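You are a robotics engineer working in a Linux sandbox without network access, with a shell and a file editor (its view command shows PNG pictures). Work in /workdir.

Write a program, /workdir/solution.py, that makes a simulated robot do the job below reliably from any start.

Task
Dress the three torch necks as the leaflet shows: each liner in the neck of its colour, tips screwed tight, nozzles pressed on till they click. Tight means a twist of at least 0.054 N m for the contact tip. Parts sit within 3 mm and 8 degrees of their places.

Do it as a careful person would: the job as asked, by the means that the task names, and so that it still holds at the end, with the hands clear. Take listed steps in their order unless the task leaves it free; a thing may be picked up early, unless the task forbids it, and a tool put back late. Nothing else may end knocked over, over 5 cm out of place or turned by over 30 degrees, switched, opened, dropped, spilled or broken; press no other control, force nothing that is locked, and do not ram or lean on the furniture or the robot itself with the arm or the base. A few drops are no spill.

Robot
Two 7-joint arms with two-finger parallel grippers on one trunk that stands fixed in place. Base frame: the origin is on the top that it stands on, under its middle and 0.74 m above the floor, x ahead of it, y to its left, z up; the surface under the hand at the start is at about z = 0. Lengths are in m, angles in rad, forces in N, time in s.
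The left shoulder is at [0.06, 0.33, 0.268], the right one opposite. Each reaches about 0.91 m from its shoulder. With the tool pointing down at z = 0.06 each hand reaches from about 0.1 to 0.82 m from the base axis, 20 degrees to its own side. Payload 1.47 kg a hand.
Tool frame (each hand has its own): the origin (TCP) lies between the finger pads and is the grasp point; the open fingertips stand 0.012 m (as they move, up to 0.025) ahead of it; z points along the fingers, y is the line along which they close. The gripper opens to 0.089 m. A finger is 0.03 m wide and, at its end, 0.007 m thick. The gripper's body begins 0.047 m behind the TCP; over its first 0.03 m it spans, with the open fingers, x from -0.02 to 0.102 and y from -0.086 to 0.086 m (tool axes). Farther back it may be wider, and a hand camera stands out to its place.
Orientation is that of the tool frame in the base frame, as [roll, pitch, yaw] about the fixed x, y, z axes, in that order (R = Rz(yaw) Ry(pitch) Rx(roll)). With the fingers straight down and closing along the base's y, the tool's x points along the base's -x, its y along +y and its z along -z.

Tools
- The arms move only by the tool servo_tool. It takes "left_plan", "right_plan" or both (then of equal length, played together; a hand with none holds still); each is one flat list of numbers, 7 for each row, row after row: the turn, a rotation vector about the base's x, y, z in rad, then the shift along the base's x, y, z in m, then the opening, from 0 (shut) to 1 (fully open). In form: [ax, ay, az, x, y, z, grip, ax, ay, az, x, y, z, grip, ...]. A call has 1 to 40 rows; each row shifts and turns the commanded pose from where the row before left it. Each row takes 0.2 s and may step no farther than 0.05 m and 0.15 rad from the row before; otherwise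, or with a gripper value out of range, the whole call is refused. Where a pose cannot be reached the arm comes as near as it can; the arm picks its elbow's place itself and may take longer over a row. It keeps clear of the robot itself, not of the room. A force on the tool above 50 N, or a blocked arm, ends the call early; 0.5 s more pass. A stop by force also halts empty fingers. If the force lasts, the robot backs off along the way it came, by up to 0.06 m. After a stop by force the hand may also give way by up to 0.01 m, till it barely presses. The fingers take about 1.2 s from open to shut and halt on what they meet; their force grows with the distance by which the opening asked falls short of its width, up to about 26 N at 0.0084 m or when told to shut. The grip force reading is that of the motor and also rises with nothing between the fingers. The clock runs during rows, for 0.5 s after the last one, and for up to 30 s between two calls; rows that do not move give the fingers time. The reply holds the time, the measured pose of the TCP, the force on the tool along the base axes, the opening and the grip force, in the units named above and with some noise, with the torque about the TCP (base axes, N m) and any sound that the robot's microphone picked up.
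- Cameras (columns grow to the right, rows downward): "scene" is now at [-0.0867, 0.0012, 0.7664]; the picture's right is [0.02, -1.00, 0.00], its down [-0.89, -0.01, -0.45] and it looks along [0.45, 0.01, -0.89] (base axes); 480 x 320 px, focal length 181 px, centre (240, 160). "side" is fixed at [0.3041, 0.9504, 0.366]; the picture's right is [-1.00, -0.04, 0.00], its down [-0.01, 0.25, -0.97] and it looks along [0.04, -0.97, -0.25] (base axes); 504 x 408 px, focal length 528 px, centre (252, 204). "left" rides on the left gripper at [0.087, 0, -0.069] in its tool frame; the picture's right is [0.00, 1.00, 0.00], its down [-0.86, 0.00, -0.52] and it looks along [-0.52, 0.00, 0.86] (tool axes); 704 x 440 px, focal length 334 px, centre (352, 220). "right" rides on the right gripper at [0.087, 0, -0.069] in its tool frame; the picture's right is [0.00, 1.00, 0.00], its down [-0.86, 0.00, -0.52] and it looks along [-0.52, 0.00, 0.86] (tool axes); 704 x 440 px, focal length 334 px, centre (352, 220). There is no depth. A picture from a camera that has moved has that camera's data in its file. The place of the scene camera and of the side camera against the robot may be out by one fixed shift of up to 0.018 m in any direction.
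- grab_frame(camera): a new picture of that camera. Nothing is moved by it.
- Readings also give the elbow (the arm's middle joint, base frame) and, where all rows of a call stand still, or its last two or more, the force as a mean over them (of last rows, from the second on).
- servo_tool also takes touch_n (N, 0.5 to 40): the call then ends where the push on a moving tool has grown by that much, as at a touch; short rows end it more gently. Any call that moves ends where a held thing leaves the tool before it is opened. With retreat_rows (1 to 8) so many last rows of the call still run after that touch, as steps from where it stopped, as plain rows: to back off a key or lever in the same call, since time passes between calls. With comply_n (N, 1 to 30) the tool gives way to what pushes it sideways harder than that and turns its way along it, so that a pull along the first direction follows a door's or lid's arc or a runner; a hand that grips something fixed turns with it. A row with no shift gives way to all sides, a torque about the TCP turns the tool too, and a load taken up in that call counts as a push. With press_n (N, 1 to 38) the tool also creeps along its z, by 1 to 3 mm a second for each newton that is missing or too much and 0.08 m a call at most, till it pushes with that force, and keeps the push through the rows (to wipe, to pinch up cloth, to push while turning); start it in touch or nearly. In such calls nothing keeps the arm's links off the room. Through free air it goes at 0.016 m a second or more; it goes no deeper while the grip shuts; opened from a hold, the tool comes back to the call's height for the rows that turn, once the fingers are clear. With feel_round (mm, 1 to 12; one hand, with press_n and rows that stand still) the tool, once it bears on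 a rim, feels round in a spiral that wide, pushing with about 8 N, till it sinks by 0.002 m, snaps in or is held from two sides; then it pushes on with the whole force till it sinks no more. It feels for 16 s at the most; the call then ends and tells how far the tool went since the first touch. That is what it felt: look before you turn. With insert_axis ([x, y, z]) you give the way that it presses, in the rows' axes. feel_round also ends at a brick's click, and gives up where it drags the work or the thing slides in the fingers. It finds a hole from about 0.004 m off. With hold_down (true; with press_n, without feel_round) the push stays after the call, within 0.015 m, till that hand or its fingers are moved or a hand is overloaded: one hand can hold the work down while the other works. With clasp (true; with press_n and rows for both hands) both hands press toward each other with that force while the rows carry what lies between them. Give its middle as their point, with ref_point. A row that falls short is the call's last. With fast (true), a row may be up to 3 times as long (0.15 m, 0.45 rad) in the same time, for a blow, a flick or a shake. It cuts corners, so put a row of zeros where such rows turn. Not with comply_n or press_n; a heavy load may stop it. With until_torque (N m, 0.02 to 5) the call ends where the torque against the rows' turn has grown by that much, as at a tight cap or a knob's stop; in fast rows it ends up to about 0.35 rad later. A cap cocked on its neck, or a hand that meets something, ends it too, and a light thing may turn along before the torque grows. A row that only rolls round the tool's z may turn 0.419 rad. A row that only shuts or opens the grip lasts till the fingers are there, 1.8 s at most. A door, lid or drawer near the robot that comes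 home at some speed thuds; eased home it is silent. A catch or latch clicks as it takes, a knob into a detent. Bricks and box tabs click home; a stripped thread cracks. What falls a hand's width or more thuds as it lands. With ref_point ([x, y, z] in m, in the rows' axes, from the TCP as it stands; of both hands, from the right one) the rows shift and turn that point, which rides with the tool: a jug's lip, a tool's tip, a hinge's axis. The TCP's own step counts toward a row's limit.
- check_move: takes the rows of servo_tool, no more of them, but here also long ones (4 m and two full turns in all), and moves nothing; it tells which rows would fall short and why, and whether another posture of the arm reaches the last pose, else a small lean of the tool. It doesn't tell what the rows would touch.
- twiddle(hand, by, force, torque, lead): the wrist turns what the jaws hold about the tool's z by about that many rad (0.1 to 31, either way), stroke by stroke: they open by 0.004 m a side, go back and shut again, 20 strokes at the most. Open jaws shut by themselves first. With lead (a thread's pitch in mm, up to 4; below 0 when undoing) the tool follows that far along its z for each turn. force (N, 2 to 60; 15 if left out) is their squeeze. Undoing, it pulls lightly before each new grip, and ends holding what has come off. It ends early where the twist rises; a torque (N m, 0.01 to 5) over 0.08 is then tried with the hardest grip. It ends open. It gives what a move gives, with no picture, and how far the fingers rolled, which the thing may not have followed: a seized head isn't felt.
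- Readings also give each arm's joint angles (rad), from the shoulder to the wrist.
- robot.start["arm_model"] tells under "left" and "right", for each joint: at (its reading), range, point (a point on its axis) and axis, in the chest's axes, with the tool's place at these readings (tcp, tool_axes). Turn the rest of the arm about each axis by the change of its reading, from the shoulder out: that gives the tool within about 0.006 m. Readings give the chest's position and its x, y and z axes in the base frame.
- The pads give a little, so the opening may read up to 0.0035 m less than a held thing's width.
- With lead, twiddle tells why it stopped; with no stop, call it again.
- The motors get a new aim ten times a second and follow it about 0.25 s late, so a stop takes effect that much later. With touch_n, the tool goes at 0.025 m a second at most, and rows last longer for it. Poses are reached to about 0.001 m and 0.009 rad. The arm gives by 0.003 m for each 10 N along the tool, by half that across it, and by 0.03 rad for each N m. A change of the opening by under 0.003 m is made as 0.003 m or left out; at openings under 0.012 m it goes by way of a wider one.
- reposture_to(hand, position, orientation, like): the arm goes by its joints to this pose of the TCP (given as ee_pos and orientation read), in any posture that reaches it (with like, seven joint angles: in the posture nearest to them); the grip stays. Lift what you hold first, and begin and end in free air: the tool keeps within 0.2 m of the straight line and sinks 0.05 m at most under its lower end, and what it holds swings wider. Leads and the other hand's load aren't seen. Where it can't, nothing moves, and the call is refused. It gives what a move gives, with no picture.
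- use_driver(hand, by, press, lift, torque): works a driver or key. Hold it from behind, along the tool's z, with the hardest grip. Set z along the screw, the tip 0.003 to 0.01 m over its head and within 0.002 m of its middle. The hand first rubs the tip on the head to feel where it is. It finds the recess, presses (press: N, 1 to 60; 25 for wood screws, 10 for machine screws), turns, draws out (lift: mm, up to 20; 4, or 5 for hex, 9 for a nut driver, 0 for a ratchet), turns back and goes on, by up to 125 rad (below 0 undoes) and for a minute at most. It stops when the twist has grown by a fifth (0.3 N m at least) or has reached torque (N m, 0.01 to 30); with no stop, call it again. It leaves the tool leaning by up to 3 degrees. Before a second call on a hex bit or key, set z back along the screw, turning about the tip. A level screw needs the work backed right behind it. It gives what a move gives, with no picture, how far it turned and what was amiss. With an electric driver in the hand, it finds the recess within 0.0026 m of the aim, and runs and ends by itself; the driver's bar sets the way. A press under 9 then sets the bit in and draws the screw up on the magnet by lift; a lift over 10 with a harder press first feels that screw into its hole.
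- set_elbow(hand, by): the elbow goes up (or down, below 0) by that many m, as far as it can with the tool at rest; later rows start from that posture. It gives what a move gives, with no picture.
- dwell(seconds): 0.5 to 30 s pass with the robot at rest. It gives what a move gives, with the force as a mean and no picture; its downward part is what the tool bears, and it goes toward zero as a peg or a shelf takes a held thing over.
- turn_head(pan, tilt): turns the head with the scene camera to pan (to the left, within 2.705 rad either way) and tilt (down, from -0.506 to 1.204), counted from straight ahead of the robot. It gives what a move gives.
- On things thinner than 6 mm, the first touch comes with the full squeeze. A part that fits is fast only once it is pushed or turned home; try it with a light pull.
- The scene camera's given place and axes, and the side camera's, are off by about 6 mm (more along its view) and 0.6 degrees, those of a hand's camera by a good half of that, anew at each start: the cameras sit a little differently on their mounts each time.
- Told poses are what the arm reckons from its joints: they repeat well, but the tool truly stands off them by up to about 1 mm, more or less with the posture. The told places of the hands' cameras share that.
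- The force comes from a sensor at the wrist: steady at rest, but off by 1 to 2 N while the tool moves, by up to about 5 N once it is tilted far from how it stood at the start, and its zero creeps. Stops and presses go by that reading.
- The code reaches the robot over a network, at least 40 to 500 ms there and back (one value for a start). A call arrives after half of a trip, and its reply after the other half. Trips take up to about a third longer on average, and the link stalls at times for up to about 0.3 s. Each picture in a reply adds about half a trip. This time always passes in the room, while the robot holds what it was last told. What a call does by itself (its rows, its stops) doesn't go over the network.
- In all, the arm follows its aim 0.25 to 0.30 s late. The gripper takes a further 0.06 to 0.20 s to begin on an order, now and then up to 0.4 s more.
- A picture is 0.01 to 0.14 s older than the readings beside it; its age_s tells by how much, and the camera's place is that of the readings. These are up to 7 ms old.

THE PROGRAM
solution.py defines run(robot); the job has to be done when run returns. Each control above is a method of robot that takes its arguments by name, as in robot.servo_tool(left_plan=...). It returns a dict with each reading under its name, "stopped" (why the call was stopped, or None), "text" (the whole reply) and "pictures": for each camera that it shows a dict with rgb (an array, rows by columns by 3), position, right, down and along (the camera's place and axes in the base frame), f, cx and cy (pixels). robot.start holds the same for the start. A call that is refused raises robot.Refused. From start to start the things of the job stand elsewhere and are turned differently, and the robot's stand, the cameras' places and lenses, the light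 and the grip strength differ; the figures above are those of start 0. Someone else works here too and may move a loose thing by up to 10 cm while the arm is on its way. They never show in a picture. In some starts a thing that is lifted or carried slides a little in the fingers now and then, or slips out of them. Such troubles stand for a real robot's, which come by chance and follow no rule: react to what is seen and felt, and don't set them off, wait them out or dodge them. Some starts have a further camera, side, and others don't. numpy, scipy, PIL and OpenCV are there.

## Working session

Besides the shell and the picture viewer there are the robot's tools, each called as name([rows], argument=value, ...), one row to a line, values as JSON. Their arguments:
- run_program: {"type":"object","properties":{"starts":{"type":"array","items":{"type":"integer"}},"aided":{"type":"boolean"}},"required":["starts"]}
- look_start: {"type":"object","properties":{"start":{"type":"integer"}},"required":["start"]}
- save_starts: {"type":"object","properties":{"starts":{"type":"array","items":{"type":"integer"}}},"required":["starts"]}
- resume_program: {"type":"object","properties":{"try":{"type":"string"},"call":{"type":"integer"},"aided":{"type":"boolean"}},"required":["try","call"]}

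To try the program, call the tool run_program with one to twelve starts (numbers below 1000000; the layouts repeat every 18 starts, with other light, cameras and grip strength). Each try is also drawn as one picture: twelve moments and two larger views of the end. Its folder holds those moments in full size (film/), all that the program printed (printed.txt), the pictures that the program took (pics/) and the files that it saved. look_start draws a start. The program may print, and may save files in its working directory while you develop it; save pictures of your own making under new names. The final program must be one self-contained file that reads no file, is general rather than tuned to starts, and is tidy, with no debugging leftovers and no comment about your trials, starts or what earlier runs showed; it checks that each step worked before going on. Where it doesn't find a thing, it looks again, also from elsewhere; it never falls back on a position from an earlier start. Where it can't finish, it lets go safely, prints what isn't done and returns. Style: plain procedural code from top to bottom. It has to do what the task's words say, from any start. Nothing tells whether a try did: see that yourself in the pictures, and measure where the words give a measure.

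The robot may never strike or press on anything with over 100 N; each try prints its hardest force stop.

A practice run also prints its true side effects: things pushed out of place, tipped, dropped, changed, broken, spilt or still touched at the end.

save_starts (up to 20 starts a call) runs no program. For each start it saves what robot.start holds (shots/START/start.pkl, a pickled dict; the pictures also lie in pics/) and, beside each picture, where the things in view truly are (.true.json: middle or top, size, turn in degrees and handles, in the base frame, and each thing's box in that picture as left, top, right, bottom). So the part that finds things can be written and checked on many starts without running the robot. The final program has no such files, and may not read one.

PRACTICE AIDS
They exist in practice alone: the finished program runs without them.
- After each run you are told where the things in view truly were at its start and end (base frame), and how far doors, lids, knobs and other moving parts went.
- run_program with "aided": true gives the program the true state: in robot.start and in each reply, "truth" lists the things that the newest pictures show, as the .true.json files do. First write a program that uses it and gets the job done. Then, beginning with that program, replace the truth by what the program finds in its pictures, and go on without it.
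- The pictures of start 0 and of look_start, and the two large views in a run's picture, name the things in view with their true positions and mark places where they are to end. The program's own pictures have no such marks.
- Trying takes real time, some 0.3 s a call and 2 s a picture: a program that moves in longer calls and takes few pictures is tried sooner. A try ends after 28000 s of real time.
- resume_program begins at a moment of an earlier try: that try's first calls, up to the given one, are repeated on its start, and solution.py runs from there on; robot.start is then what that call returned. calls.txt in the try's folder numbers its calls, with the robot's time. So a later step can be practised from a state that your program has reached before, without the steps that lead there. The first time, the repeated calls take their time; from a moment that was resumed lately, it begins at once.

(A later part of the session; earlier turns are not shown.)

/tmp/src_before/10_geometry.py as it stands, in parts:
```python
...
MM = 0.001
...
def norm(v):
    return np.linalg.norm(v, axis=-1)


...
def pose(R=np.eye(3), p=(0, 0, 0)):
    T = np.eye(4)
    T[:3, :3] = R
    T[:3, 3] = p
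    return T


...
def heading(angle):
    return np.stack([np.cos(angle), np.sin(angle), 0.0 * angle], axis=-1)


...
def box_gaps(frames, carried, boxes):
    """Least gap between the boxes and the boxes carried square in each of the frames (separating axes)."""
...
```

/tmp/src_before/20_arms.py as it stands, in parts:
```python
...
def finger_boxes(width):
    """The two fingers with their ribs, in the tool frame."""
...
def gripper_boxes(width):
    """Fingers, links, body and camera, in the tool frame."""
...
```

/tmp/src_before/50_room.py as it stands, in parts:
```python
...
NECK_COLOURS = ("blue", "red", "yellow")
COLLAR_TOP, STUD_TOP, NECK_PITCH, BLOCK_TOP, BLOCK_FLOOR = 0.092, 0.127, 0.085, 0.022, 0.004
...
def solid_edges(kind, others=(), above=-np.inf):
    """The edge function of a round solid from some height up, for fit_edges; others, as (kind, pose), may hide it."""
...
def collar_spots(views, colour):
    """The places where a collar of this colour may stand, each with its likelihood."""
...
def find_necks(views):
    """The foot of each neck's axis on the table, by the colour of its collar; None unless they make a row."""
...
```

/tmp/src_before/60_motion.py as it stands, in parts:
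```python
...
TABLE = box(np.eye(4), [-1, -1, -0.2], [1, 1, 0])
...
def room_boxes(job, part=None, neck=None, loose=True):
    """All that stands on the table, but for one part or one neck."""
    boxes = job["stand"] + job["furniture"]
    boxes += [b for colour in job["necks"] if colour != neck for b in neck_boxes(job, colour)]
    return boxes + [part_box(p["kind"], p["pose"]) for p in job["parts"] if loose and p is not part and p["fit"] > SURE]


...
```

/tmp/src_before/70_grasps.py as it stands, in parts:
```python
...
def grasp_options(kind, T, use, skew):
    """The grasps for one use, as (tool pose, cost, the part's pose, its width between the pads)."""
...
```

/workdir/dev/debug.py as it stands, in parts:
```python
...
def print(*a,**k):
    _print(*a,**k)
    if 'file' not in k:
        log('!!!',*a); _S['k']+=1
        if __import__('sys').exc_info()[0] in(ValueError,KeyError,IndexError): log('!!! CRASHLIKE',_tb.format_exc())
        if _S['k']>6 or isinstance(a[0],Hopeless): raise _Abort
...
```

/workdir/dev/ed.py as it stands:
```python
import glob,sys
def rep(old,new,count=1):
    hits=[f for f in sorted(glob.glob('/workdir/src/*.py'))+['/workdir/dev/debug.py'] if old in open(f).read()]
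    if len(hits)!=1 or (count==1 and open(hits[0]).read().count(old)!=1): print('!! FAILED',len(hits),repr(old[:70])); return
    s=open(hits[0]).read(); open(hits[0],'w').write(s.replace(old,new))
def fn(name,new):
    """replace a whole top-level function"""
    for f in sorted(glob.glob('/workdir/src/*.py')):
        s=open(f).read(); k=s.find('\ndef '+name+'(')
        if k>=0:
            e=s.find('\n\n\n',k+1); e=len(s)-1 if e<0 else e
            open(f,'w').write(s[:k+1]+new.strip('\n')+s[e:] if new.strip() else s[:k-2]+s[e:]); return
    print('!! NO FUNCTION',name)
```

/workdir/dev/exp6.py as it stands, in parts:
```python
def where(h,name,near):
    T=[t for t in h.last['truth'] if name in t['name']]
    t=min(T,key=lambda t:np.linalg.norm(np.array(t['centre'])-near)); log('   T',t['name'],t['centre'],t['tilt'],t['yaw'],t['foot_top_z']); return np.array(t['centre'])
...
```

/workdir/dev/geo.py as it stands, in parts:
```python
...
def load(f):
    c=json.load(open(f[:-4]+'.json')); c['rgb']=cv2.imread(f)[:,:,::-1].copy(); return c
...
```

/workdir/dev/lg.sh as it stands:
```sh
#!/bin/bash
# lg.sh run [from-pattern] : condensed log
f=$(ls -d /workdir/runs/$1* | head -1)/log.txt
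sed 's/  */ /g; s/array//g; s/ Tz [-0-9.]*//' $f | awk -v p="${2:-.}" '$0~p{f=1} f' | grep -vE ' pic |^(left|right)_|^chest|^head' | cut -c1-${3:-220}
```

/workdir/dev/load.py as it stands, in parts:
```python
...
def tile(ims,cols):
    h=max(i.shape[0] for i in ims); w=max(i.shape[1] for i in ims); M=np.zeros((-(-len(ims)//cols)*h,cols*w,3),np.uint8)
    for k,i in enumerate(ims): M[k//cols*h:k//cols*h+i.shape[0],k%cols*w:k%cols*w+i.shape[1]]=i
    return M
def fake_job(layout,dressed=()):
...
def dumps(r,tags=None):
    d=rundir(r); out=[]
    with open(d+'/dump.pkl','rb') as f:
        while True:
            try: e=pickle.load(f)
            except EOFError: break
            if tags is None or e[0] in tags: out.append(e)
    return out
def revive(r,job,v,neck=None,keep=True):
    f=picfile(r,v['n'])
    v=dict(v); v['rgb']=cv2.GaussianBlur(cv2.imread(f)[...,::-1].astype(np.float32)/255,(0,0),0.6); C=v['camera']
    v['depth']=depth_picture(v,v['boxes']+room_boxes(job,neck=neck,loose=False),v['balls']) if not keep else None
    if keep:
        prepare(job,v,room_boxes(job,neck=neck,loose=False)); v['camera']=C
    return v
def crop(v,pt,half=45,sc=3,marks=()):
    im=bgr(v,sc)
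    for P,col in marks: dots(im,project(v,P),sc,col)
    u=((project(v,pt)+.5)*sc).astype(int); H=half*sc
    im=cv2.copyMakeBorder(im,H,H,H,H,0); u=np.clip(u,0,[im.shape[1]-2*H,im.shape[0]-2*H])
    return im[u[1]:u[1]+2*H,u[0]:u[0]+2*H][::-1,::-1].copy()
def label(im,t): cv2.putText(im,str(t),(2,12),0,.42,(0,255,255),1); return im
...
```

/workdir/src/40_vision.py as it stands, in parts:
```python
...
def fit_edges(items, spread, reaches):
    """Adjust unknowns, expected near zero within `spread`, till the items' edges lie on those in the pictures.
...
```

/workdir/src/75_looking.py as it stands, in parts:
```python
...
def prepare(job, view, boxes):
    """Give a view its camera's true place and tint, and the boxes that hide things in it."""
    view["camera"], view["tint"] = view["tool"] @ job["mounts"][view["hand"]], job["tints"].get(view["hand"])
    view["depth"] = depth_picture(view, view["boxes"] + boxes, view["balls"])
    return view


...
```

```bash
cd /workdir; dev/lg.sh 035_start97 '===== red' 240 | grep -v 'repos\| part ' | head -90
```

```text
===== red liner red after call 63 cpu 16 wall 122
pick red liner
 plan red liner [355. 199.] ('fit', 'left', 0.2, 'tilt 0')
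 67 servo l 118.3 [289.9 86. 201.9] F [-0.1, 0.0, -0.1] w 0.0199 e [-0.2 0.6 -0.1] [ 2. -0. -4.] 
 plan red liner [354. 199.] ('fit', 'left', 0.1, 'tilt 0')
 71 servo l 123.6 [353.1 198.5 108. ] F [0.0, 0.1, -0.1] w 0.0199 e [-0.5 -0.5 0.3] [ 0. 3. -3.] 
 73 servo l 126.2 [353.5 198.3 63.1] F [-0.1, 0.1, -0.1] w 0.0199 {'touch_n': 5} e [-0.1 -0.7 0.4] [-1. 1. -3.] 
 74 servo l 127.7 [353.4 198.3 63.1] F [-0.1, 0.0, -0.1] w 0.0048 e [-0.2 -0.7 0.4] [-1. 1. -3.] 
 75 servo l 129.3 [353.7 198.4 86.5] F [-0.1, 0.0, -0.1] w 0.0 e [ 0.1 -0.6 -0.2] [-1. -0. -3.] ['stopped in row 4 (left hand): the held thing left the tool; the commanded pose is now the measured one']
!!! the red liner left the fingers; trying again
make_safe
 76 servo l 130.6 [353.8 198.3 86.6] F [-0.1, 0.0, -0.1] w 0.012 e [ 0.1 -0.1 0.1] [0. 0. 0.] 
 77 servo l 133.1 [353.6 198.5 126.9] F [-0.1, 0.2, -0.2] w 0.012 {'touch_n': 15} e [-0.2 0.2 0.3] [0. 0. 0.] 
pick red liner
scan [354. 199. 0.] 3 0
 79 servo l 140.8 [353.4 315.8 161.4] F [0.1, 0.1, 0.1] w 0.0888 e [-0.2 -0.4 0.2] [ 1. 3. -3.] 
 plan red liner [354. 198.] ('fit', 'left', 0.2, 'tilt 0')
 83 servo l 149.6 [353. 126. 185.4] F [-0.1, 0.0, -0.1] w 0.0193 e [-0.6 0.4 0.2] [ 0. -0. -1.] 
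 plan red liner [354. 198.] ('fit', 'left', 0.1, 'tilt 0')
 86 servo l 152.6 [353.3 198.9 107.5] F [-0.1, 0.0, 0.0] w 0.0193 e [-0.6 0.6 -0.2] [-2. 1. -1.] 
 88 servo l 155.3 [353.8 198.5 62.4] F [0.0, 0.1, 0.0] w 0.0193 {'touch_n': 5} e [-0.1 0.2 -0.3] [-4. 1. -1.] 
 89 servo l 156.8 [353.9 198.5 62.5] F [0.4, 0.1, 0.2] w 0.0048 e [-0. 0.2 -0.2] [-4. -1. -1.] 
 90 servo l 158.5 [353.8 198.7 86.5] F [-0.2, 0.1, -0.2] w 0.0048 e [-0.1 0.4 -0.2] [-4. 1. -1.] 
 91 servo l 160.0 [353.9 198.7 142.2] F [0.0, 0.1, -0.1] w 0.0048 e [-0. 0.4 0.5] [-4. -1. -1.] 
bring_to_neck left red liner red
!!! the red liner left the fingers; trying again
make_safe
 94 servo l 164.9 [329. 68.6 220.2] F [-0.1, 0.0, 0.1] w 0.012 e [3.9 3.8 0.9] [-2. -1. 20.] 
bring_to_neck right red liner red
 104 servo l 189.8 [374.1 84.4 161.7] F [0.5, 1.2, 0.5] w 0.0888 e [-0.1 0.7 0.2] [0. 1. 3.] 
finish right red liner red
 105 servo r 191.5 [290.6 0.2 255.6] F [0.2, 0.0, 0.3] w 0.0888 e [ 0.2 0.2 -0.1] [ 2. -4. -4.] 
 lift None | truth d=[ 67.6 76. -115. ] tilt 90 yaw 2.0 z [-0.001, 0.006]
!!! the red liner isn't to be seen on the red neck
pick red liner
scan [325. 65. 0.] 3 0
 plan red liner [358. 76.] None
 plan red liner [358. 76.] None
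!!! the red liner can't be got at; trying again
make_safe
 116 servo r 214.9 [361.8 129.6 225.4] F [0.4, 0.0, 0.3] w 0.0888 {'touch_n': 15} e [ 0.3 -0.1 0.4] [-0. 0. 2.] 
pick red liner
examine
 free fit 0.87 [358.6 76.4 3.6] [-0.04 1. 0. ] | truth d=[-0.6 -0.4 -1.6] tilt 90 yaw 2.0 z [-0.001, 0.006]
 plan red liner [359. 76.] None
 plan red liner [359. 76.] None
!!! the red liner can't be got at; trying again
make_safe
 123 servo r 234.8 [365.4 72.5 163.5] F [0.2, 0.3, 0.3] w 0.0888 {'touch_n': 15} e [ 0.7 -0.5 0.1] [-0. -2. -1.] 
pick red liner
scan [270. 80. 10.] 1 0
 plan red liner [359. 76.] None
 plan red liner [359. 76.] None
!!! the red liner can't be got at; trying again
make_safe
 132 servo l 260.6 [269.4 6.7 235. ] F [-0.3, 0.1, 0.0] w 0.0888 {'touch_n': 15} e [ 0.1 1.2 -0.1] [-1. -0. 2.] 
pick red liner
scan [420. 235. 10.] 1 0
 plan red liner [359. 76.] None
 plan red liner [359. 76.] None
!!! the red liner can't be got at; trying again
cpu 59 wall 320
```

```bash
cd /workdir; cat src/70_grasps.py; grep -n "def finger_end" -B3 -A60 src/20_arms.py; sed -n 125,250p src/75_looking.py
```

```text
# ---------------------------------------------------------------- choosing a grasp

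APPROACH = 0.055
# What a grasp is good for, how far off square it is, and the least that it costs.
GRASP_ORDER = [("fit", 0, 0), ("pass", 0, 1), ("shift", 0, 5.5),
               ("shift", 0.25, 12), ("shift", -0.25, 12), ("shift", 0.5, 16), ("shift", -0.5, 16)]


def tool_at(R, point, across, bite, width):
    """The tool's pose that has the point on its pads, `across` from their middle and `bite` behind their end."""
    return pose(R, point - R @ [across, 0, finger_end(width) - bite])


def ends(kind, T):
    """The poses that count as this one: parts that look alike from both ends may be taken either way up."""
    return [T] if kind in ("tip", "nozzle") else [T, flipped(kind, T)]


def end_grasps(kind, T):
    """Grasps by the top, in which the part can go onto a neck."""
    width = 2 * np.interp(BARE[kind] + 2 * MM, *profile(kind).T)
    leans, rolls = np.radians([0, 12, -12, 24, -24, 35, -35]), np.radians(np.arange(0, 360, 10))
    for U, lean, roll in product(ends(kind, T), leans, rolls):
        if lean == 0 or kind not in ("tip", "nozzle"):
            R = U[:3, :3] @ turn(roll * Z) @ turn(lean * Y) @ DOWN
            across = -np.clip(0.025 * lean, -0.009, 0.009)
            height = BARE[kind] - 1.5 * MM * bool(lean) + (0.016 - abs(across)) * abs(np.sin(lean))
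            yield tool_at(R, apply(U, height * Z), across, 0, width), 4 * abs(lean), U, width


def side_grasps(kind, T):
    """Grasps across the foot, which leave the top free for the other hand."""
    r, rolls, pitches = radius(kind), np.radians([0, 8, -8, 16, -16, 24, -24]), np.radians([0, 8, -8])
    for U, side, roll, pitch in product(ends(kind, T), (1, -1), rolls, pitches):
        if side < 0 and pitch < 0.1 * (kind == "nozzle"):
            continue
        axis = U[:3, 2]
        R = turn(roll * axis) @ frame(unit(axis * axis[2] - Z), -side * axis) @ turn(pitch * Y)
        for bite in np.array([r - 1.7 * MM, r - 3.2 * MM, r - 5 * MM, r - 7.5 * MM]).clip(1.3 * MM):
            edge = apply(U, (min(BARE[kind], 0.5 * length(kind)) - 3 * MM - 0.025 * max(0, -side * pitch)) * Z)
            if bite >= 0.35 * r:
                cost = 3 * abs(roll) + 6 * abs(pitch) + 2 * (1 - bite / r) + 0.8 * (side < 0)
                yield tool_at(R, edge, -side * 0.016, bite, 2 * r), cost, U, 2 * r


def any_grasps(kind, T, skew):
    """Grasps across the part or over its ends, good only for carrying it elsewhere; `skew` turns them off square."""
    axis, r, tipped = T[:3, 2], radius(kind), kind in ("ring", "diffuser") and abs(T[2, 2]) < 0.7
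    if abs(axis[2]) > 0.95:
        holds = [(closing, 0.55, 2 * r) for closing in heading(np.arange(0, np.pi, 0.26))]
    else:
        shares = (0.5, 0.3, 0.7, 0.15, 0.85, 0.06, 0.94) if length(kind) > 0.03 else (0.5,)
        holds = [(unit(np.cross(axis, Z)), share, 2 * r) for share in shares]
        holds += [(axis, 0.5, length(kind))] * bool(abs(axis[2]) < 0.5)
    leans, rolls = np.radians([0, 9, 18, 27, 36, 46, 57]), np.radians([0, 12, -12])
    for (closing, share, width), side, lean, roll in product(holds, (1, -1), [*leans, *-leans[1:]], rolls):
        down = unit(closing * closing[2] - Z)
        R = turn(skew * Z) @ frame(down, side * np.cross(closing, down)) @ turn(roll * X) @ turn(lean * Y)
        rights_it = abs(R[:, 2] @ axis) > 0.55 and abs(R[:, 1] @ axis) < 0.3
        cost = (1.5 * abs(lean) + 5 * abs(roll) + 16 * (share - 0.5) ** 2
                + 0.5 * (closing is axis) + 3 * (tipped and not rights_it))
        point = apply(T, share * length(kind) * Z)
        for across, bite in product((0, 0.011, -0.011), (r - 1.4 * MM, 0.6 * r, 0.35 * r)):
            yield tool_at(R, point, across, bite, width), cost + 2 * (1 - bite / r), T, width


def grasp_options(kind, T, use, skew):
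    """The grasps for one use, as (tool pose, cost, the part's pose, its width between the pads)."""
    if use == "shift":
        return [option for option in any_grasps(kind, T, skew) if option[0][2, 2] < -0.5]
    if use == "pass" and (kind in ("ring", "diffuser") or abs(T[2, 2]) > 0.9):
        return []
    return [option for option in (end_grasps if use == "fit" else side_grasps)(kind, T) if option[0][2, 2] < -0.6]


def plan_grasp(job, part, near=None):
    """The best grasp of a part, or None; grasps close to `near`, a hand and its tool's pose, are favoured."""
    boxes, best = room_boxes(job, part=part), {"cost": np.inf}
    for use, skew, least in GRASP_ORDER:
        options = grasp_options(part["kind"], part["pose"], use, skew) if least < best["cost"] else []
        for hand, slack, width in product(HANDS, (0.014, 0.008, 0.005), sorted({option[3] for option in options})):
            targets, costs, poses, _ = map(np.array, zip(*(option for option in options if option[3] == width)))
            costs += least + (slack < 0.01) + 4 * (slack < 0.006)
            costs += ramp(norm(part["pose"][:3, 3] - job["arms"][hand]["foot"]), 0.3, 0.8)
            if near is not None:
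                turned = norm(targets[:, :3, :3] - near[1][:3, :3]).max(1)
                costs += np.minimum(1.5, 3 * turned + 1.5 * (hand != near[0]))
            if costs.min() < best["cost"]:
                span = min(OPEN, width + slack + 0.05 * abs(skew))
                body = arm_body(job, other(hand), job["park"][other(hand)])
                carried, ways = gripper_boxes(span) + finger_boxes(width), -APPROACH * targets[:, :3, 2]
                postures, rated = rate_poses(job, hand, targets, costs, ways, carried, boxes, body)
                k = rated.argmin()
                if rated[k] < best["cost"]:
                    best = {"use": use, "hand": hand, "tool": targets[k], "joints": postures[k], "cost": rated[k],
                            "width": width, "opening": span, "pose": poses[k]}
    return best if np.isfinite(best["cost"]) else None
93-    return np.minimum(joints - arm["range"][:, 0], arm["range"][:, 1] - joints).min(-1)
94-
95-
96:def finger_end(width):
97-    """How far the fingertips stand ahead of the TCP at this opening."""
98-    return np.sqrt(0.055 ** 2 - (0.035465 - (OPEN - min(width, OPEN)) / 2) ** 2) - 0.0299
99-
100-
101-def finger_boxes(width):
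102-    """The two fingers with their ribs, in the tool frame."""
103-    boxes = []
104-    for side in (1, -1):
105-        tip = pose(p=(0, side * width / 2, finger_end(width)))
106-        boxes.append(box(tip, [-16 * MM, 0, 0], np.array([16, side * 7, -42]) * MM))
107-        boxes.append(box(tip, np.array([-8, side * 7, -12]) * MM, np.array([8, side * 14, -42]) * MM))
108-    return boxes
109-
110-
111-def gripper_boxes(width):
112-    """Fingers, links, body and camera, in the tool frame."""
113-    end, half = finger_end(width) / MM, width / MM / 2
114-    links = 55 + 0.72 * half
115-    corners = [([-17, -half - 24, end - 42], [17, half + 24, end - 54]),
116-               ([-19, -half - 36, end - 54], [19, half + 36, end - 70]),
117-               ([-18, -links, end - 66], [18, links, -102]),
118-               ([-28, -55, -55], [28, 55, -90]), ([-40, -55, -90], [40, 55, -155]),
119-               ([68, -17, -60], [105, 17, -102]), ([30, -8, -80], [85, 8, -132]), ([-59, -22, -78], [-30, 22, -120])]
120-    return finger_boxes(width) + [box(np.eye(4), np.array(a) * MM, np.array(b) * MM) for a, b in corners]
121-
122-
123-def disc_boxes(centre, radius, height, count=4):
124-    """Boxes that together cover an upright cylinder."""
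125-    corner = np.array([radius, np.tan(np.pi / 2 / count) * radius, 0])
126-    return [box(pose(turn(k * np.pi / count * Z), centre), -corner, corner + height * Z) for k in range(count)]
127-
128-
129-def stand_boxes(arms):
130-    """The camera mast, the flanges that the arms stand on, and their plugs."""
131-    boxes = disc_boxes(np.zeros(3), 0.05, 0.055)
132-    boxes.append(box(np.eye(4), [-0.09, -0.04, 0.05], [0.06, 0.045, 0.105]))
133-    boxes.append(box(pose(turn(-0.12 * Y)), [-0.03, -0.025, 0.1], [0.025, 0.025, 0.85]))
134-    for arm in arms.values():
135-        boxes += disc_boxes(arm["foot"], 0.063, 0.009, 6)
136-        boxes.append(box(pose(p=arm["foot"]), [-0.105, -0.04, 0], [-0.04, 0.04, 0.05]))
137-    return boxes


# ---------------------------------------------------------------- keeping track of the loose parts

def evidence(fit):
    return 0.55 * float(ramp(fit, 0.2, 0.8))


def update_parts(job, view):
    """Let a view confirm, move, add or strike off parts; a part's "fit" is how far it is believed in."""
    known = [(part["kind"], part["pose"]) for part in job["parts"]]
    found = [(fit, kind, T) for fit, kind, T in detect_parts(view, job["block"], job["plate"], known)
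             if unit(eye(view) - middle(kind, T))[2] > np.interp(norm(eye(view) - T[:3, 3]), [0.2, 0.26], [0.25, 0.5])]
    for part in job["parts"]:
        kind, centre = part["kind"], middle(part["kind"], part["pose"])
        away, part["seen"] = norm(centre - eye(view)), 0.0
        same = [entry for entry in found
                if entry[1] == kind and norm(middle(kind, entry[2]) - centre) < 0.008 + 0.2 * length(kind)]
        if same:
            fit, _, T = same[0]
            found = [entry for entry in found if entry is not same[0]]
            part["fit"], part["seen"] = 1 - (1 - part["fit"]) * (1 - evidence(fit)), fit
            detail = fit * unit(eye(view) - centre)[2] / away
            if detail > 0.8 * part["detail"] or (away < 0.22 and fit > 0.6):
                part["pose"], part["detail"] = T, detail
        elif away < 0.6 and eye(view)[2] > 0.55 * away:
            corners = grid([-1, 1], [-1, 1], [0.5, 1]).reshape(-1, 3) * [radius(kind), radius(kind), length(kind)]
            if in_sight(view, apply(part["pose"], corners)).mean() > 0.8:
                if part["fit"] >= SURE:
                    note_loss(job, kind, centre)
                part["fit"] *= 0.2 if away < 0.35 else 0.6
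    job["parts"] = [part for part in job["parts"] if part["fit"] > 0.07]
    for fit, kind, T in found:
        detail = 0.7 * fit / norm(T[:3, 3] - eye(view))
        job["parts"].append({"kind": kind, "pose": T, "fit": evidence(fit), "seen": fit, "detail": detail})
    for part in sorted(job["parts"], key=lambda part: part["seen"]):
        better = [entry for entry in job["parts"] if entry["seen"] > max(0.5, part["seen"])]
        if any(overlap(part["kind"], part["pose"], entry["kind"], entry["pose"]) for entry in better):
            forget(job, part)


def forget(job, part):
    job["parts"] = [entry for entry in job["parts"] if entry is not part]


def examine(job, part):
    """Look at a doubtful part from two sides, and either learn how it lies or strike it off."""
    kind, centre = part["kind"], middle(part["kind"], part["pose"])
    views = [look_at(job, centre)]
    views.append(look_at(job, centre, shun=[unit(eye(views[0]) - centre)]))
    for view in views:
        update_parts(job, view)
    T, fit = free_fit(views, kind, part["pose"])
    resting = np.mean([follow(view, kind, part["pose"])[0] for view in views])
    rivals = [entry for entry in job["parts"] if entry is not part and overlap(kind, T, entry["kind"], entry["pose"])]
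    forget(job, part)
    if fit > max([0.35] + [entry["seen"] for entry in rivals if entry["kind"] != kind]):
        for entry in rivals:
            forget(job, entry)
        lies_flat = resting > fit - 0.05 and norm(as_row(kind, T)[:3] - middle(kind, part["pose"])) < 3 * MM
        T = part["pose"] if lies_flat else T
        job["parts"].append(dict(part, pose=T, fit=0.9, detail=fit / 0.22, examined=True))


def believed(job, kind):
    return [part for part in job["parts"] if part["kind"] == kind and part["fit"] > SURE]


def note_loss(job, kind, place):
    job["lost"].insert(0, (kind, place * [1, 1, 0]))
    job["tours"].pop(kind, None)


def search_tour(job, kind):
    """Places to look at, nearest to where such parts were lost first; each with its number of views and its ledges."""
    centre = job["necks"]["red"]
    lost = np.array([place for name, place in job["lost"] if name == kind][:3] or [centre])
    table = centre + grid(np.arange(-0.32, 0.3, 0.15), np.arange(-0.54, 0.55, 0.155), [0.01]).reshape(-1, 3)
    stops = [(0.2 * bool(k) - 0.1, place, 3, []) for k, place in enumerate(lost)] + [(0, spot, 1, []) for spot in table]
    stops += [(0.1, ledges[-1][0][:3, 3], 3, ledges) for ledges in job["ledges"]]
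    return [stop[1:] for stop in sorted(stops, key=lambda stop: stop[0] + norm(lost - stop[1]).min())]


def suspect(job, fit, kind, T):
    """Note a part that is yet to be confirmed, unless one is known in that place."""
    if not any(part["kind"] == kind and overlap(kind, T, kind, part["pose"]) for part in job["parts"]):
        job["parts"].append({"kind": kind, "pose": T, "fit": 0.35, "seen": fit, "detail": fit / 0.4})


def scan(job, kind, spot, count, ledges):
    """Look at a place from several sides, till a part of this kind shows."""
    views = []
    while len(views) < count and not believed(job, kind):
        shun = [unit(eye(view) - spot) for view in views] or [unit(job["random"].normal(size=3) + Z)]
        views.append(look_at(job, spot, (0.3, 0.36, 0.24), shun))
        update_parts(job, views[-1])
        for fit, _, T in standing_nozzles(views[-1]) if kind == "nozzle" else []:
            if fit > 0.45:
                suspect(job, fit, kind, T)
    if ledges and len(views) == count:
        fit, T = sift(views, kind, ledges)
        if fit > 0.3:
            job["parts"].append({"kind": kind, "pose": T, "fit": 0.4, "seen": fit, "detail": fit / 0.3})


def search(job, kind):
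    """Go on with the tour of the table till a part of this kind is found, and examine what may be one."""
    if kind not in job["tours"]:
        job["tours"][kind] = search_tour(job, kind) * 2
    tour, spot, least = job["tours"][kind], np.zeros(3), 0.25
    while tour and not believed(job, kind):
        doubtful = [part for part in job["parts"] if part["kind"] == kind and part["fit"] > least
                    and part.get("due", 0) <= job["scans"]]
        try:
            if doubtful:
                part = max(doubtful, key=lambda part: part["fit"] - 0.5 * norm(part["pose"][:3, 3] - spot))
                part["due"], least = job["scans"] + 4, 0.25
                examine(job, part)
            else:
                spot, least, job["scans"] = tour[0][0], 0, job["scans"] + 1
                scan(job, kind, *tour.pop(0))
        except Trouble:
            make_safe(job)
```

```bash
cd /workdir; for r in 019 024 026 028 035; do n=0; for d in runs/${r}_*; do s=$(grep -c 'left the fingers' $d/log.txt); g=$(grep -c "be got at" $d/log.txt); [ $s -gt 0 -o $g -gt 0 ] && echo -n "$(basename $d):slips$s/got$g($(grep 'left the fingers' $d/log.txt | awk '{print $(NF-5)}' | tr -d ';' | tr '\n' ',')) "; done; echo; done; cat dev/x4.py
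```

```text
019_start25:slips1/got0(nozzle,) 019_start26:slips2/got0(diffuser,tip,) 019_start27:slips1/got7(tip,) 019_start35:slips2/got0(nozzle,nozzle,) 019_start49:slips1/got0(diffuser,) 
024_start27:slips2/got3(diffuser,tip,) 024_start59:slips3/got0(liner,ring,nozzle,) 024_start60:slips2/got0(tip,nozzle,) 024_start66:slips1/got0(ring,) 024_start68:slips2/got0(liner,nozzle,) 
026_start72:slips0/got3() 026_start80:slips1/got0(liner,) 026_start81:slips1/got0(nozzle,) 

035_start94:slips0/got5() 035_start97:slips2/got4(liner,liner,) 

# ---- chaos: practise recovery from drops
_R=np.random.default_rng(); _C={'on':False,'drops':0}
class _Next(BaseException): pass
def _drop(job,hand,where):
    kind=job['held'][hand]['kind']; c=apply(tool_pose(job,hand),middle(kind,job['held'][hand]['pose']))
    for p in job['parts']:
        if p['kind']==kind and p['fit']>SURE: p['spare']=True; p['due']=1e9
    _C['drops']+=1; _C['n']=_S['n']; _C['k']=0
    job['robot'].servo_tool(**{hand+'_plan':[0,0,0,0,0,0,float((opening(job,hand)+.004)/OPEN)]})
    job['robot'].servo_tool(**{hand+'_plan':[0,0,0,0,0,0,float((opening(job,hand)+.004)/OPEN)]*5})
    job['robot'].grab_frame(camera='scene')
    log('@@ drop',kind,where,_mm(c,0),'rel',_mm(c-job['necks']['red'],0),_near(kind,c*[1,1,0]))
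    call(job,'servo_tool',**{hand+'_plan':[0,0,0,0,0,0,0]})
def believed(job,kind): return [p for p in job['parts'] if p['kind']==kind and p['fit']>SURE and not p.get('spare')]
_pick,_follow=pick,follow_route
def pick(job,kind):
    _pick(job,kind); h=holder(job)
    if job['held'][h]['use']!='shift':
        if _C['drops'] and _C['n']: log('@@ recovered',kind,_S['n']-_C['n'],'calls',_C['k'],'troubles'); _C['n']=0
        if _C['drops']>=_C['max']: put_down(job,h); raise _Next
        if _R.random()<(.6 if 'liner' in kind and not _C['drops'] else .25):
            move_by(job,h,-_R.uniform(0,.04)*Z); _drop(job,h,'lift')
def follow_route(job,hand,route,target=None):
    H=job['held'][hand]
    if H and H['use']!='shift' and _C['drops']<_C['max'] and _R.random()<(.8 if H['use']=='fit' else .4):
        path=np.vstack([steps_between(a,b) for a,b in zip(route,route[1:])]); k=_R.integers(len(path))
        ends=np.cumsum([len(steps_between(a,b)) for a,b in zip(route,route[1:])])
        _follow(job,hand,route[:1+int((ends<=k).sum())]+[path[k]]); _drop(job,hand,'route')
    _follow(job,hand,route,target)
def set_on(job,hand,colour):
    move_by(job,hand,_R.uniform(.012,.03)*heading(_R.uniform(0,6.3))); _drop(job,hand,'neck')
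def finish(job,hand,kind,colour): return False
_btn=bring_to_neck
def bring_to_neck(job,hand,kind,colour):
    if job['held'][hand]: _btn(job,hand,kind,colour)
def print(*a,**k):
    if 'file' in k: return _print(*a,**k)
    log('!!!',*a); _C['k']=_C.get('k',0)+1
    if _C['k']>8: raise Hopeless('chaos limit')
_scan=scan
def scan(job,*a):
    if _C.get('n') and _S['n']-_C['n']>170: raise Hopeless('chaos search limit')
    _scan(job,*a)
def _run(robot):
    job=new_job(robot); survey(job)
    for kind,n in [(c+' liner',2) for c in _R.permutation(NECK_COLOURS)[:2]]+[(k,3) for k in('ring','diffuser','tip','nozzle')]:
        _C.update(drops=0,max=n,n=0,k=0)
        for p in job['parts']: p.pop('spare',0); p.pop('due',0)
        try: dress(job,str(kind),str(_R.choice(NECK_COLOURS)))
        except _Next: pass
        except Hopeless as e:
            log('@@ FAILED',kind,e); _C.update(max=0,k=-20); let_go_safely(job)
```

View /workdir/runs/035_start97/film.png

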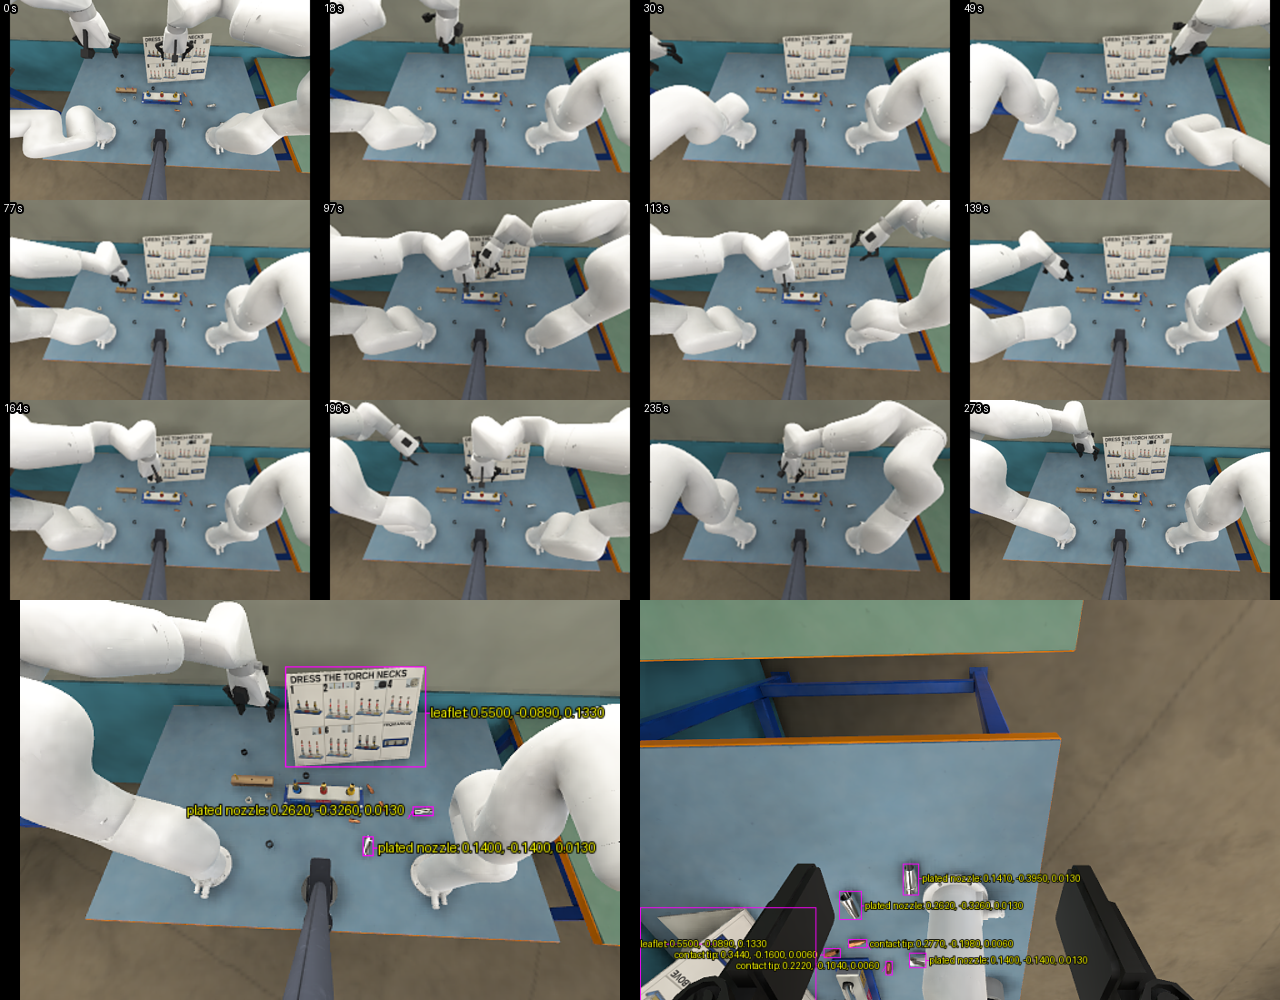

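```bash
cd /workdir; cat > dev/t.py <<'E'
exec(open('/workdir/dev/load.py').read())
r='035_start97'
D=dumps(r,['update']); job=D[-1][2][0]
part=[p for p in job['parts'] if p['kind']=='red liner'][0]; print(part['pose'].round(4))
boxes=room_boxes(job,loose=False)
opts=[o for o in grasp_options('red liner',part['pose'],'shift',0)]
for width in sorted({o[3] for o in opts}):
    T=np.array([o[0] for o in opts if o[3]==width]); carried=gripper_boxes(width+.005)+finger_boxes(width)
    G=np.array([box_gaps(T,carried,[b]) for b in boxes]); tab=box_gaps(T,carried[:12],[TABLE])
    g=np.where(tab>.7*MM,G.min(0),-1); k=np.argsort(-g)[:6]
    print(width,len(T))
    for i in k: print((g[i]*1e3).round(1),G[:,i].argmin(),(boxes[G[:,i].argmin()][0][:3,3]*1e3).round(),(T[i][:3,3]*1e3).round(1),T[i][:3,2].round(2),T[i][:3,0].round(2))
r='035_start94'
D=dumps(r,['update']); job=D[0][2][0]; vs=[revive(r,job,e[2][1]) for e in D[:8]]
for v in vs: prepare(job,v,job['stand'])
print([(c,[( (p*1e3).round()[:2],round(float(f),2)) for p,f in collar_spots(vs,c)]) for c in NECK_COLOURS]); print(find_necks(vs))
ims=[]
for v in vs:
    P=job['necks']['blue']; marks=[]
    for kind in('collar','stem'):
        p,_=solid_edges(kind)(v,pose(p=P)); marks.append((p+P,(0,0,255)))
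    ims.append(label(crop(v,P+.1*Z,35,4,marks),v['hand']))
cv2.imwrite('v/a.png',tile(ims,4))
E
OMP_NUM_THREADS=1 python3 dev/t.py | sed 's/array//g; s/  */ /g'
```

```text
[[ 0.6939 0.7191 -0.0376 0.3596]
 [ 0.0261 0.0271 0.9993 0.0509]
 [ 0.7196 -0.6944 0. 0.0025]
 [ 0. 0. 0. 1. ]]
0.005 4914
-4.0 20 [308. -0. 3.] [359.9 42.9 26.1] [ 0. 0. -1.] [-0.04 1. 0. ]
-4.0 20 [308. -0. 3.] [359.9 42.9 26.3] [ 0. 0. -1.] [ 0.04 -1. 0. ]
-4.0 20 [308. -0. 3.] [359.9 42.9 25.7] [ 0. 0. -1.] [-0.04 1. 0. ]
-4.0 20 [308. -0. 3.] [359.9 42.9 26.3] [ 0. 0. -1.] [-0.04 1. 0. ]
-4.0 20 [308. -0. 3.] [359.9 42.9 25.7] [ 0. 0. -1.] [ 0.04 -1. 0. ]
-4.0 20 [308. -0. 3.] [359.9 42.9 26.1] [ 0. 0. -1.] [ 0.04 -1. 0. ]
0.05 702
-4.3 35 [601. -81. 93.] [369.7 76.3 24.3] [ 0. 0. -1.] [1. 0.04 0. ]
-4.4 37 [290. 85. 90.] [358.7 75.9 24.3] [ 0. 0. -1.] [1. 0.04 0. ]
-4.4 35 [601. -81. 93.] [369.7 76.3 24.1] [ 0. 0. -1.] [1. 0.04 0. ]
-4.6 20 [308. -0. 3.] [358.7 75.9 24.1] [ 0. 0. -1.] [1. 0.04 0. ]
-4.6 35 [601. -81. 93.] [369.7 76.3 23.7] [ 0. 0. -1.] [1. 0.04 0. ]
-5.0 20 [308. -0. 3.] [358.7 75.9 23.7] [ 0. 0. -1.] [1. 0.04 0. ]
[('blue', [(([ 73., -561.]), 0.1), (([ 118., -600.]), 0.33), (([241., -57.]), 0.08), (([244., -57.]), 0.08), (([244., 81.]), 0.34), (([247., -57.]), 0.08), (([ 250., -123.]), 0.07), (([ 310., -114.]), 0.12), (([313., -51.]), 0.11), (([313., 60.]), 0.12), (([313., 123.]), 0.11), (([316., 9.]), 0.09), (([427., 594.]), 0.12), (([ 475., -600.]), 0.11), (([487., 594.]), 0.11), (([568., 594.]), 0.34), (([ 571., -600.]), 0.41), (([610., 594.]), 0.23), (([ 622., -597.]), 0.22), (([643., 162.]), 0.06), (([643., 402.]), 0.13), (([646., 558.]), 0.21), (([ 649., -549.]), 0.22), (([ 649., -495.]), 0.13), (([ 649., -450.]), 0.15), (([ 649., -390.]), 0.19), (([ 649., -306.]), 0.19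), (([ 649., -249.]), 0.05), (([649., 459.]), 0.16), (([655., 357.]), 0.18)]), ('red', [(([244., 0.]), 0.38)]), ('yellow', [(([241., -84.]), 0.53)])]
{'blue': ([0.24395887, 0.07992898, 0. ]), 'red': ([ 0.24136731, -0.00067649, 0. ]), 'yellow': ([ 0.24155046, -0.0855324 , 0. ])}
```

View /workdir/v/a.png

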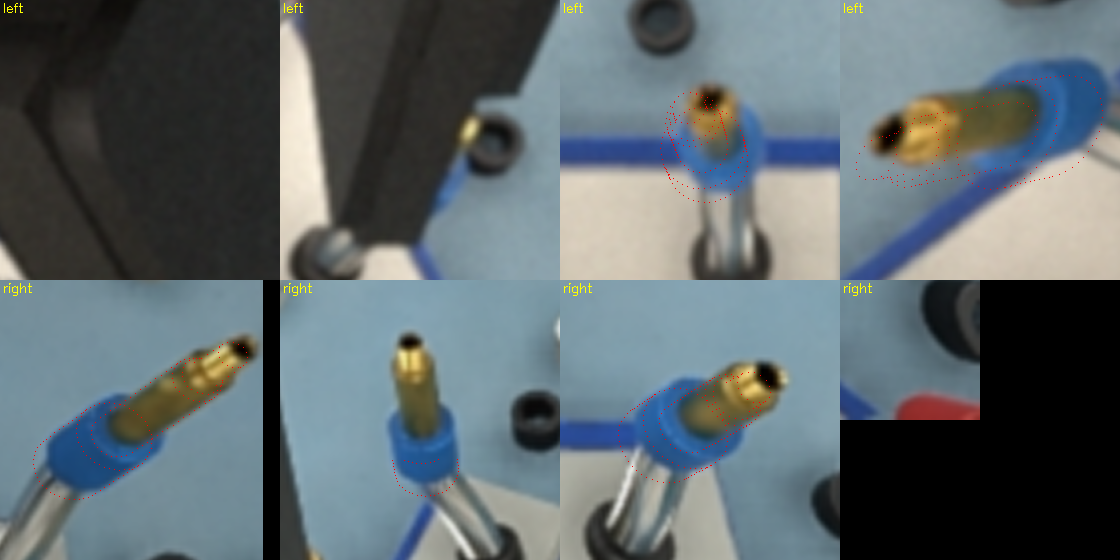

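```bash
cd /workdir; cat > /tmp/e.py <<'E'
exec(open('dev/ed.py').read())
fn('find_necks','''
def fit_neck(views, spot):
    """The foot of the neck whose edges best match the pictures, sought from several places around the spot."""
    fits = []
    for foot in spot + np.vstack([np.zeros(3), 4 * MM * heading(np.arange(6) * np.pi / 3)]):
        items = [(view, solid_edges(kind), lambda x: pose(p=foot + x)) for view in views for kind in ("collar", "stem")]
        shift, found = fit_edges(items, [4 * MM, 4 * MM, 1 * MM], (4, 3, 2, 1.5))
        fits.append((sum(found), foot + shift * [1, 1, 0]))
    return max(fits, key=lambda fit: fit[0])[1]


def find_necks(views):
    """The foot of each neck's axis on the table, by the colour of its collar; None unless they make a row."""
    rows = []
    for (a, fit_a), (b, fit_b), (c, fit_c) in product(*(collar_spots(views, colour) for colour in NECK_COLOURS)):
        gaps = np.sort(norm(np.array([a - b, b - c, c - a])))
        if np.abs(gaps - np.array([1, 1, 2]) * NECK_PITCH).max() < 9 * MM:
            rows.append((fit_a + fit_b + fit_c, (a, b, c)))
    if not rows:
        return None
    return {colour: fit_neck(views, spot) for colour, spot in zip(NECK_COLOURS, max(rows, key=lambda row: row[0])[1])}
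''')
E
python3 /tmp/e.py; cat > dev/t.py <<'E'
exec(open('/workdir/dev/load.py').read())
runs=[os.path.basename(d) for d in sorted(glob.glob('runs/02[468]_*')+glob.glob('runs/035_*'))][int(sys.argv[1])::2]
for r in runs:
    D=dumps(r,['update'])[:8]; job=D[0][2][0]; vs=[revive(r,job,e[2][1]) for e in D if e[1]==D[0][1]]
    for v in vs: prepare(job,v,job['stand'])
    t=time.time(); N=find_necks(vs); t=time.time()-t
    true=fake_job(int(r.split('start')[1])%18)['necks']
    e=lambda N:np.array([(N[c]-true[c])[:2] for c in true])*1e3
    print(r,len(vs),'old',norm(e(job['necks'])).round(1),'new',norm(e(N)).round(1),'%.1fs'%t,flush=True)
E
export OMP_NUM_THREADS=1; python3 dev/t.py 0 > /tmp/a.txt 2>&1 & python3 dev/t.py 1 > /tmp/b.txt 2>&1; wait; sort /tmp/a.txt /tmp/b.txt | sed 's/  */ /g'; grep -l '@@' runs/*/log.txt | wc -l; grep -h '@@' runs/*/log.txt | grep -c drop;  grep  '@@ FAILED' -B0 runs/*/log.txt | cut -c1-120
```

```text
024_start19 8 old [1.3 1.5 1.3] new [1.3 1.5 1.3] 1.6s
024_start27 8 old [0.7 1.2 0.9] new [1.1 1.2 0.9] 1.6s
024_start47 8 old [1.2 1.8 1.3] new [1.2 1.6 1.3] 1.5s
024_start54 8 old [0.5 0.8 0.4] new [0.5 0.8 0.5] 1.5s
024_start57 8 old [1. 1.1 0.9] new [1. 0.9 0.9] 1.5s
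024_start58 8 old [1.3 1.8 1.2] new [1.4 1.8 1.4] 1.5s
024_start59 8 old [0.7 1.1 2. ] new [0.7 1.1 1.9] 1.5s
024_start60 8 old [1.9 2.3 2.1] new [1.6 2.3 1.6] 1.5s
024_start66 8 old [0.3 0.7 1.3] new [0.3 0.7 1.3] 1.5s
024_start67 8 old [1.9 1.3 1.3] new [1.9 1.3 1.1] 1.5s
024_start68 8 old [0.3 0.2 1.3] new [0.3 0.2 1.3] 1.5s
024_start69 8 old [0.5 0.8 0.9] new [0.5 1. 0.9] 1.5s
026_start70 8 old [0.3 0.5 0.4] new [0.3 0.5 0.4] 1.5s
026_start71 8 old [1.4 1.6 1.4] new [1.4 1.4 1.4] 1.5s
026_start72 8 old [0.5 0.8 3.3] new [1.1 1.1 1. ] 1.5s
026_start73 8 old [0.6 1.3 2.4] new [0.6 1.3 2.3] 1.5s
026_start74 8 old [0.6 0.5 0.7] new [0.6 0.5 0.7] 1.4s
026_start75 8 old [2.7 2.4 2.3] new [2.7 1.6 2.3] 1.5s
026_start76 8 old [0.2 0.4 0.8] new [0.2 0.3 0.7] 1.5s
026_start77 8 old [1.5 2. 2.1] new [1.6 2. 2.1] 1.5s
026_start78 8 old [1.4 1. 1.3] new [0.3 1. 1.3] 1.5s
026_start79 8 old [0.7 1. 0.6] new [0.7 0.9 0.6] 1.5s
026_start80 8 old [0.8 0.5 0.9] new [1. 0.5 0.9] 1.5s
026_start81 8 old [0.9 0.9 0.6] new [0.8 0.9 0.9] 1.5s
028_start82 8 old [2. 1.8 1.7] new [2. 1.8 1.7] 1.4s
028_start83 8 old [0.7 1. 1.9] new [0.8 1. 1.9] 1.5s
028_start84 8 old [1. 0.4 0.7] new [1. 0.5 0.7] 1.5s
028_start85 8 old [0.8 0.8 0.6] new [0.7 0.8 0.6] 1.5s
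028_start86 8 old [1. 0.9 0.9] new [1. 0.9 0.9] 1.4s
028_start87 8 old [1.7 1.9 0.9] new [1.7 1.1 0.9] 1.4s
028_start88 8 old [1.3 1.5 1.4] new [1.3 1.5 1.4] 1.5s
028_start89 8 old [0.2 0.3 0.5] new [0.2 0.3 0.4] 1.4s
028_start90 8 old [3.3 1.6 1.8] new [3.3 1.4 1.7] 1.5s
028_start91 8 old [0.9 0.7 0.5] new [0.9 0.7 0.5] 1.4s
028_start92 8 old [0.5 0.3 0.2] new [0.6 0.3 0.9] 1.4s
028_start93 8 old [1.4 1.1 1.1] new [1.3 1.1 1.1] 1.5s
035_start100 8 old [0.8 0.6 0.4] new [0.8 0.6 0.4] 1.5s
035_start101 8 old [0.3 0.9 1.1] new [0.6 0.9 0.8] 1.6s
035_start102 8 old [0.4 0.5 0.5] new [0.6 0.4 0.5] 1.4s
035_start103 8 old [1.7 0.8 0.7] new [1.7 1. 0.7] 1.5s
035_start82 8 old [1.6 1.5 1.6] new [1.6 1.5 1.6] 1.5s
035_start89 8 old [1. 0.7 1.6] new [0.9 0.7 1.6] 1.5s
035_start94 8 old [6.4 1.5 1.6] new [1.8 1.5 1.6] 1.5s
035_start95 8 old [1.4 1.5 1.4] new [1.4 1.5 1.5] 1.5s
035_start96 8 old [0.7 0.5 0.2] new [0.7 0.6 0.5] 1.5s
035_start97 8 old [0.3 0.4 0.3] new [0.3 0.4 0.3] 1.5s
035_start98 8 old [1.8 1.8 1.6] new [1.8 1.8 1.6] 1.5s
035_start99 8 old [1.6 1.4 0.9] new [3.3 1.4 0.9] 1.5s
5
16
```

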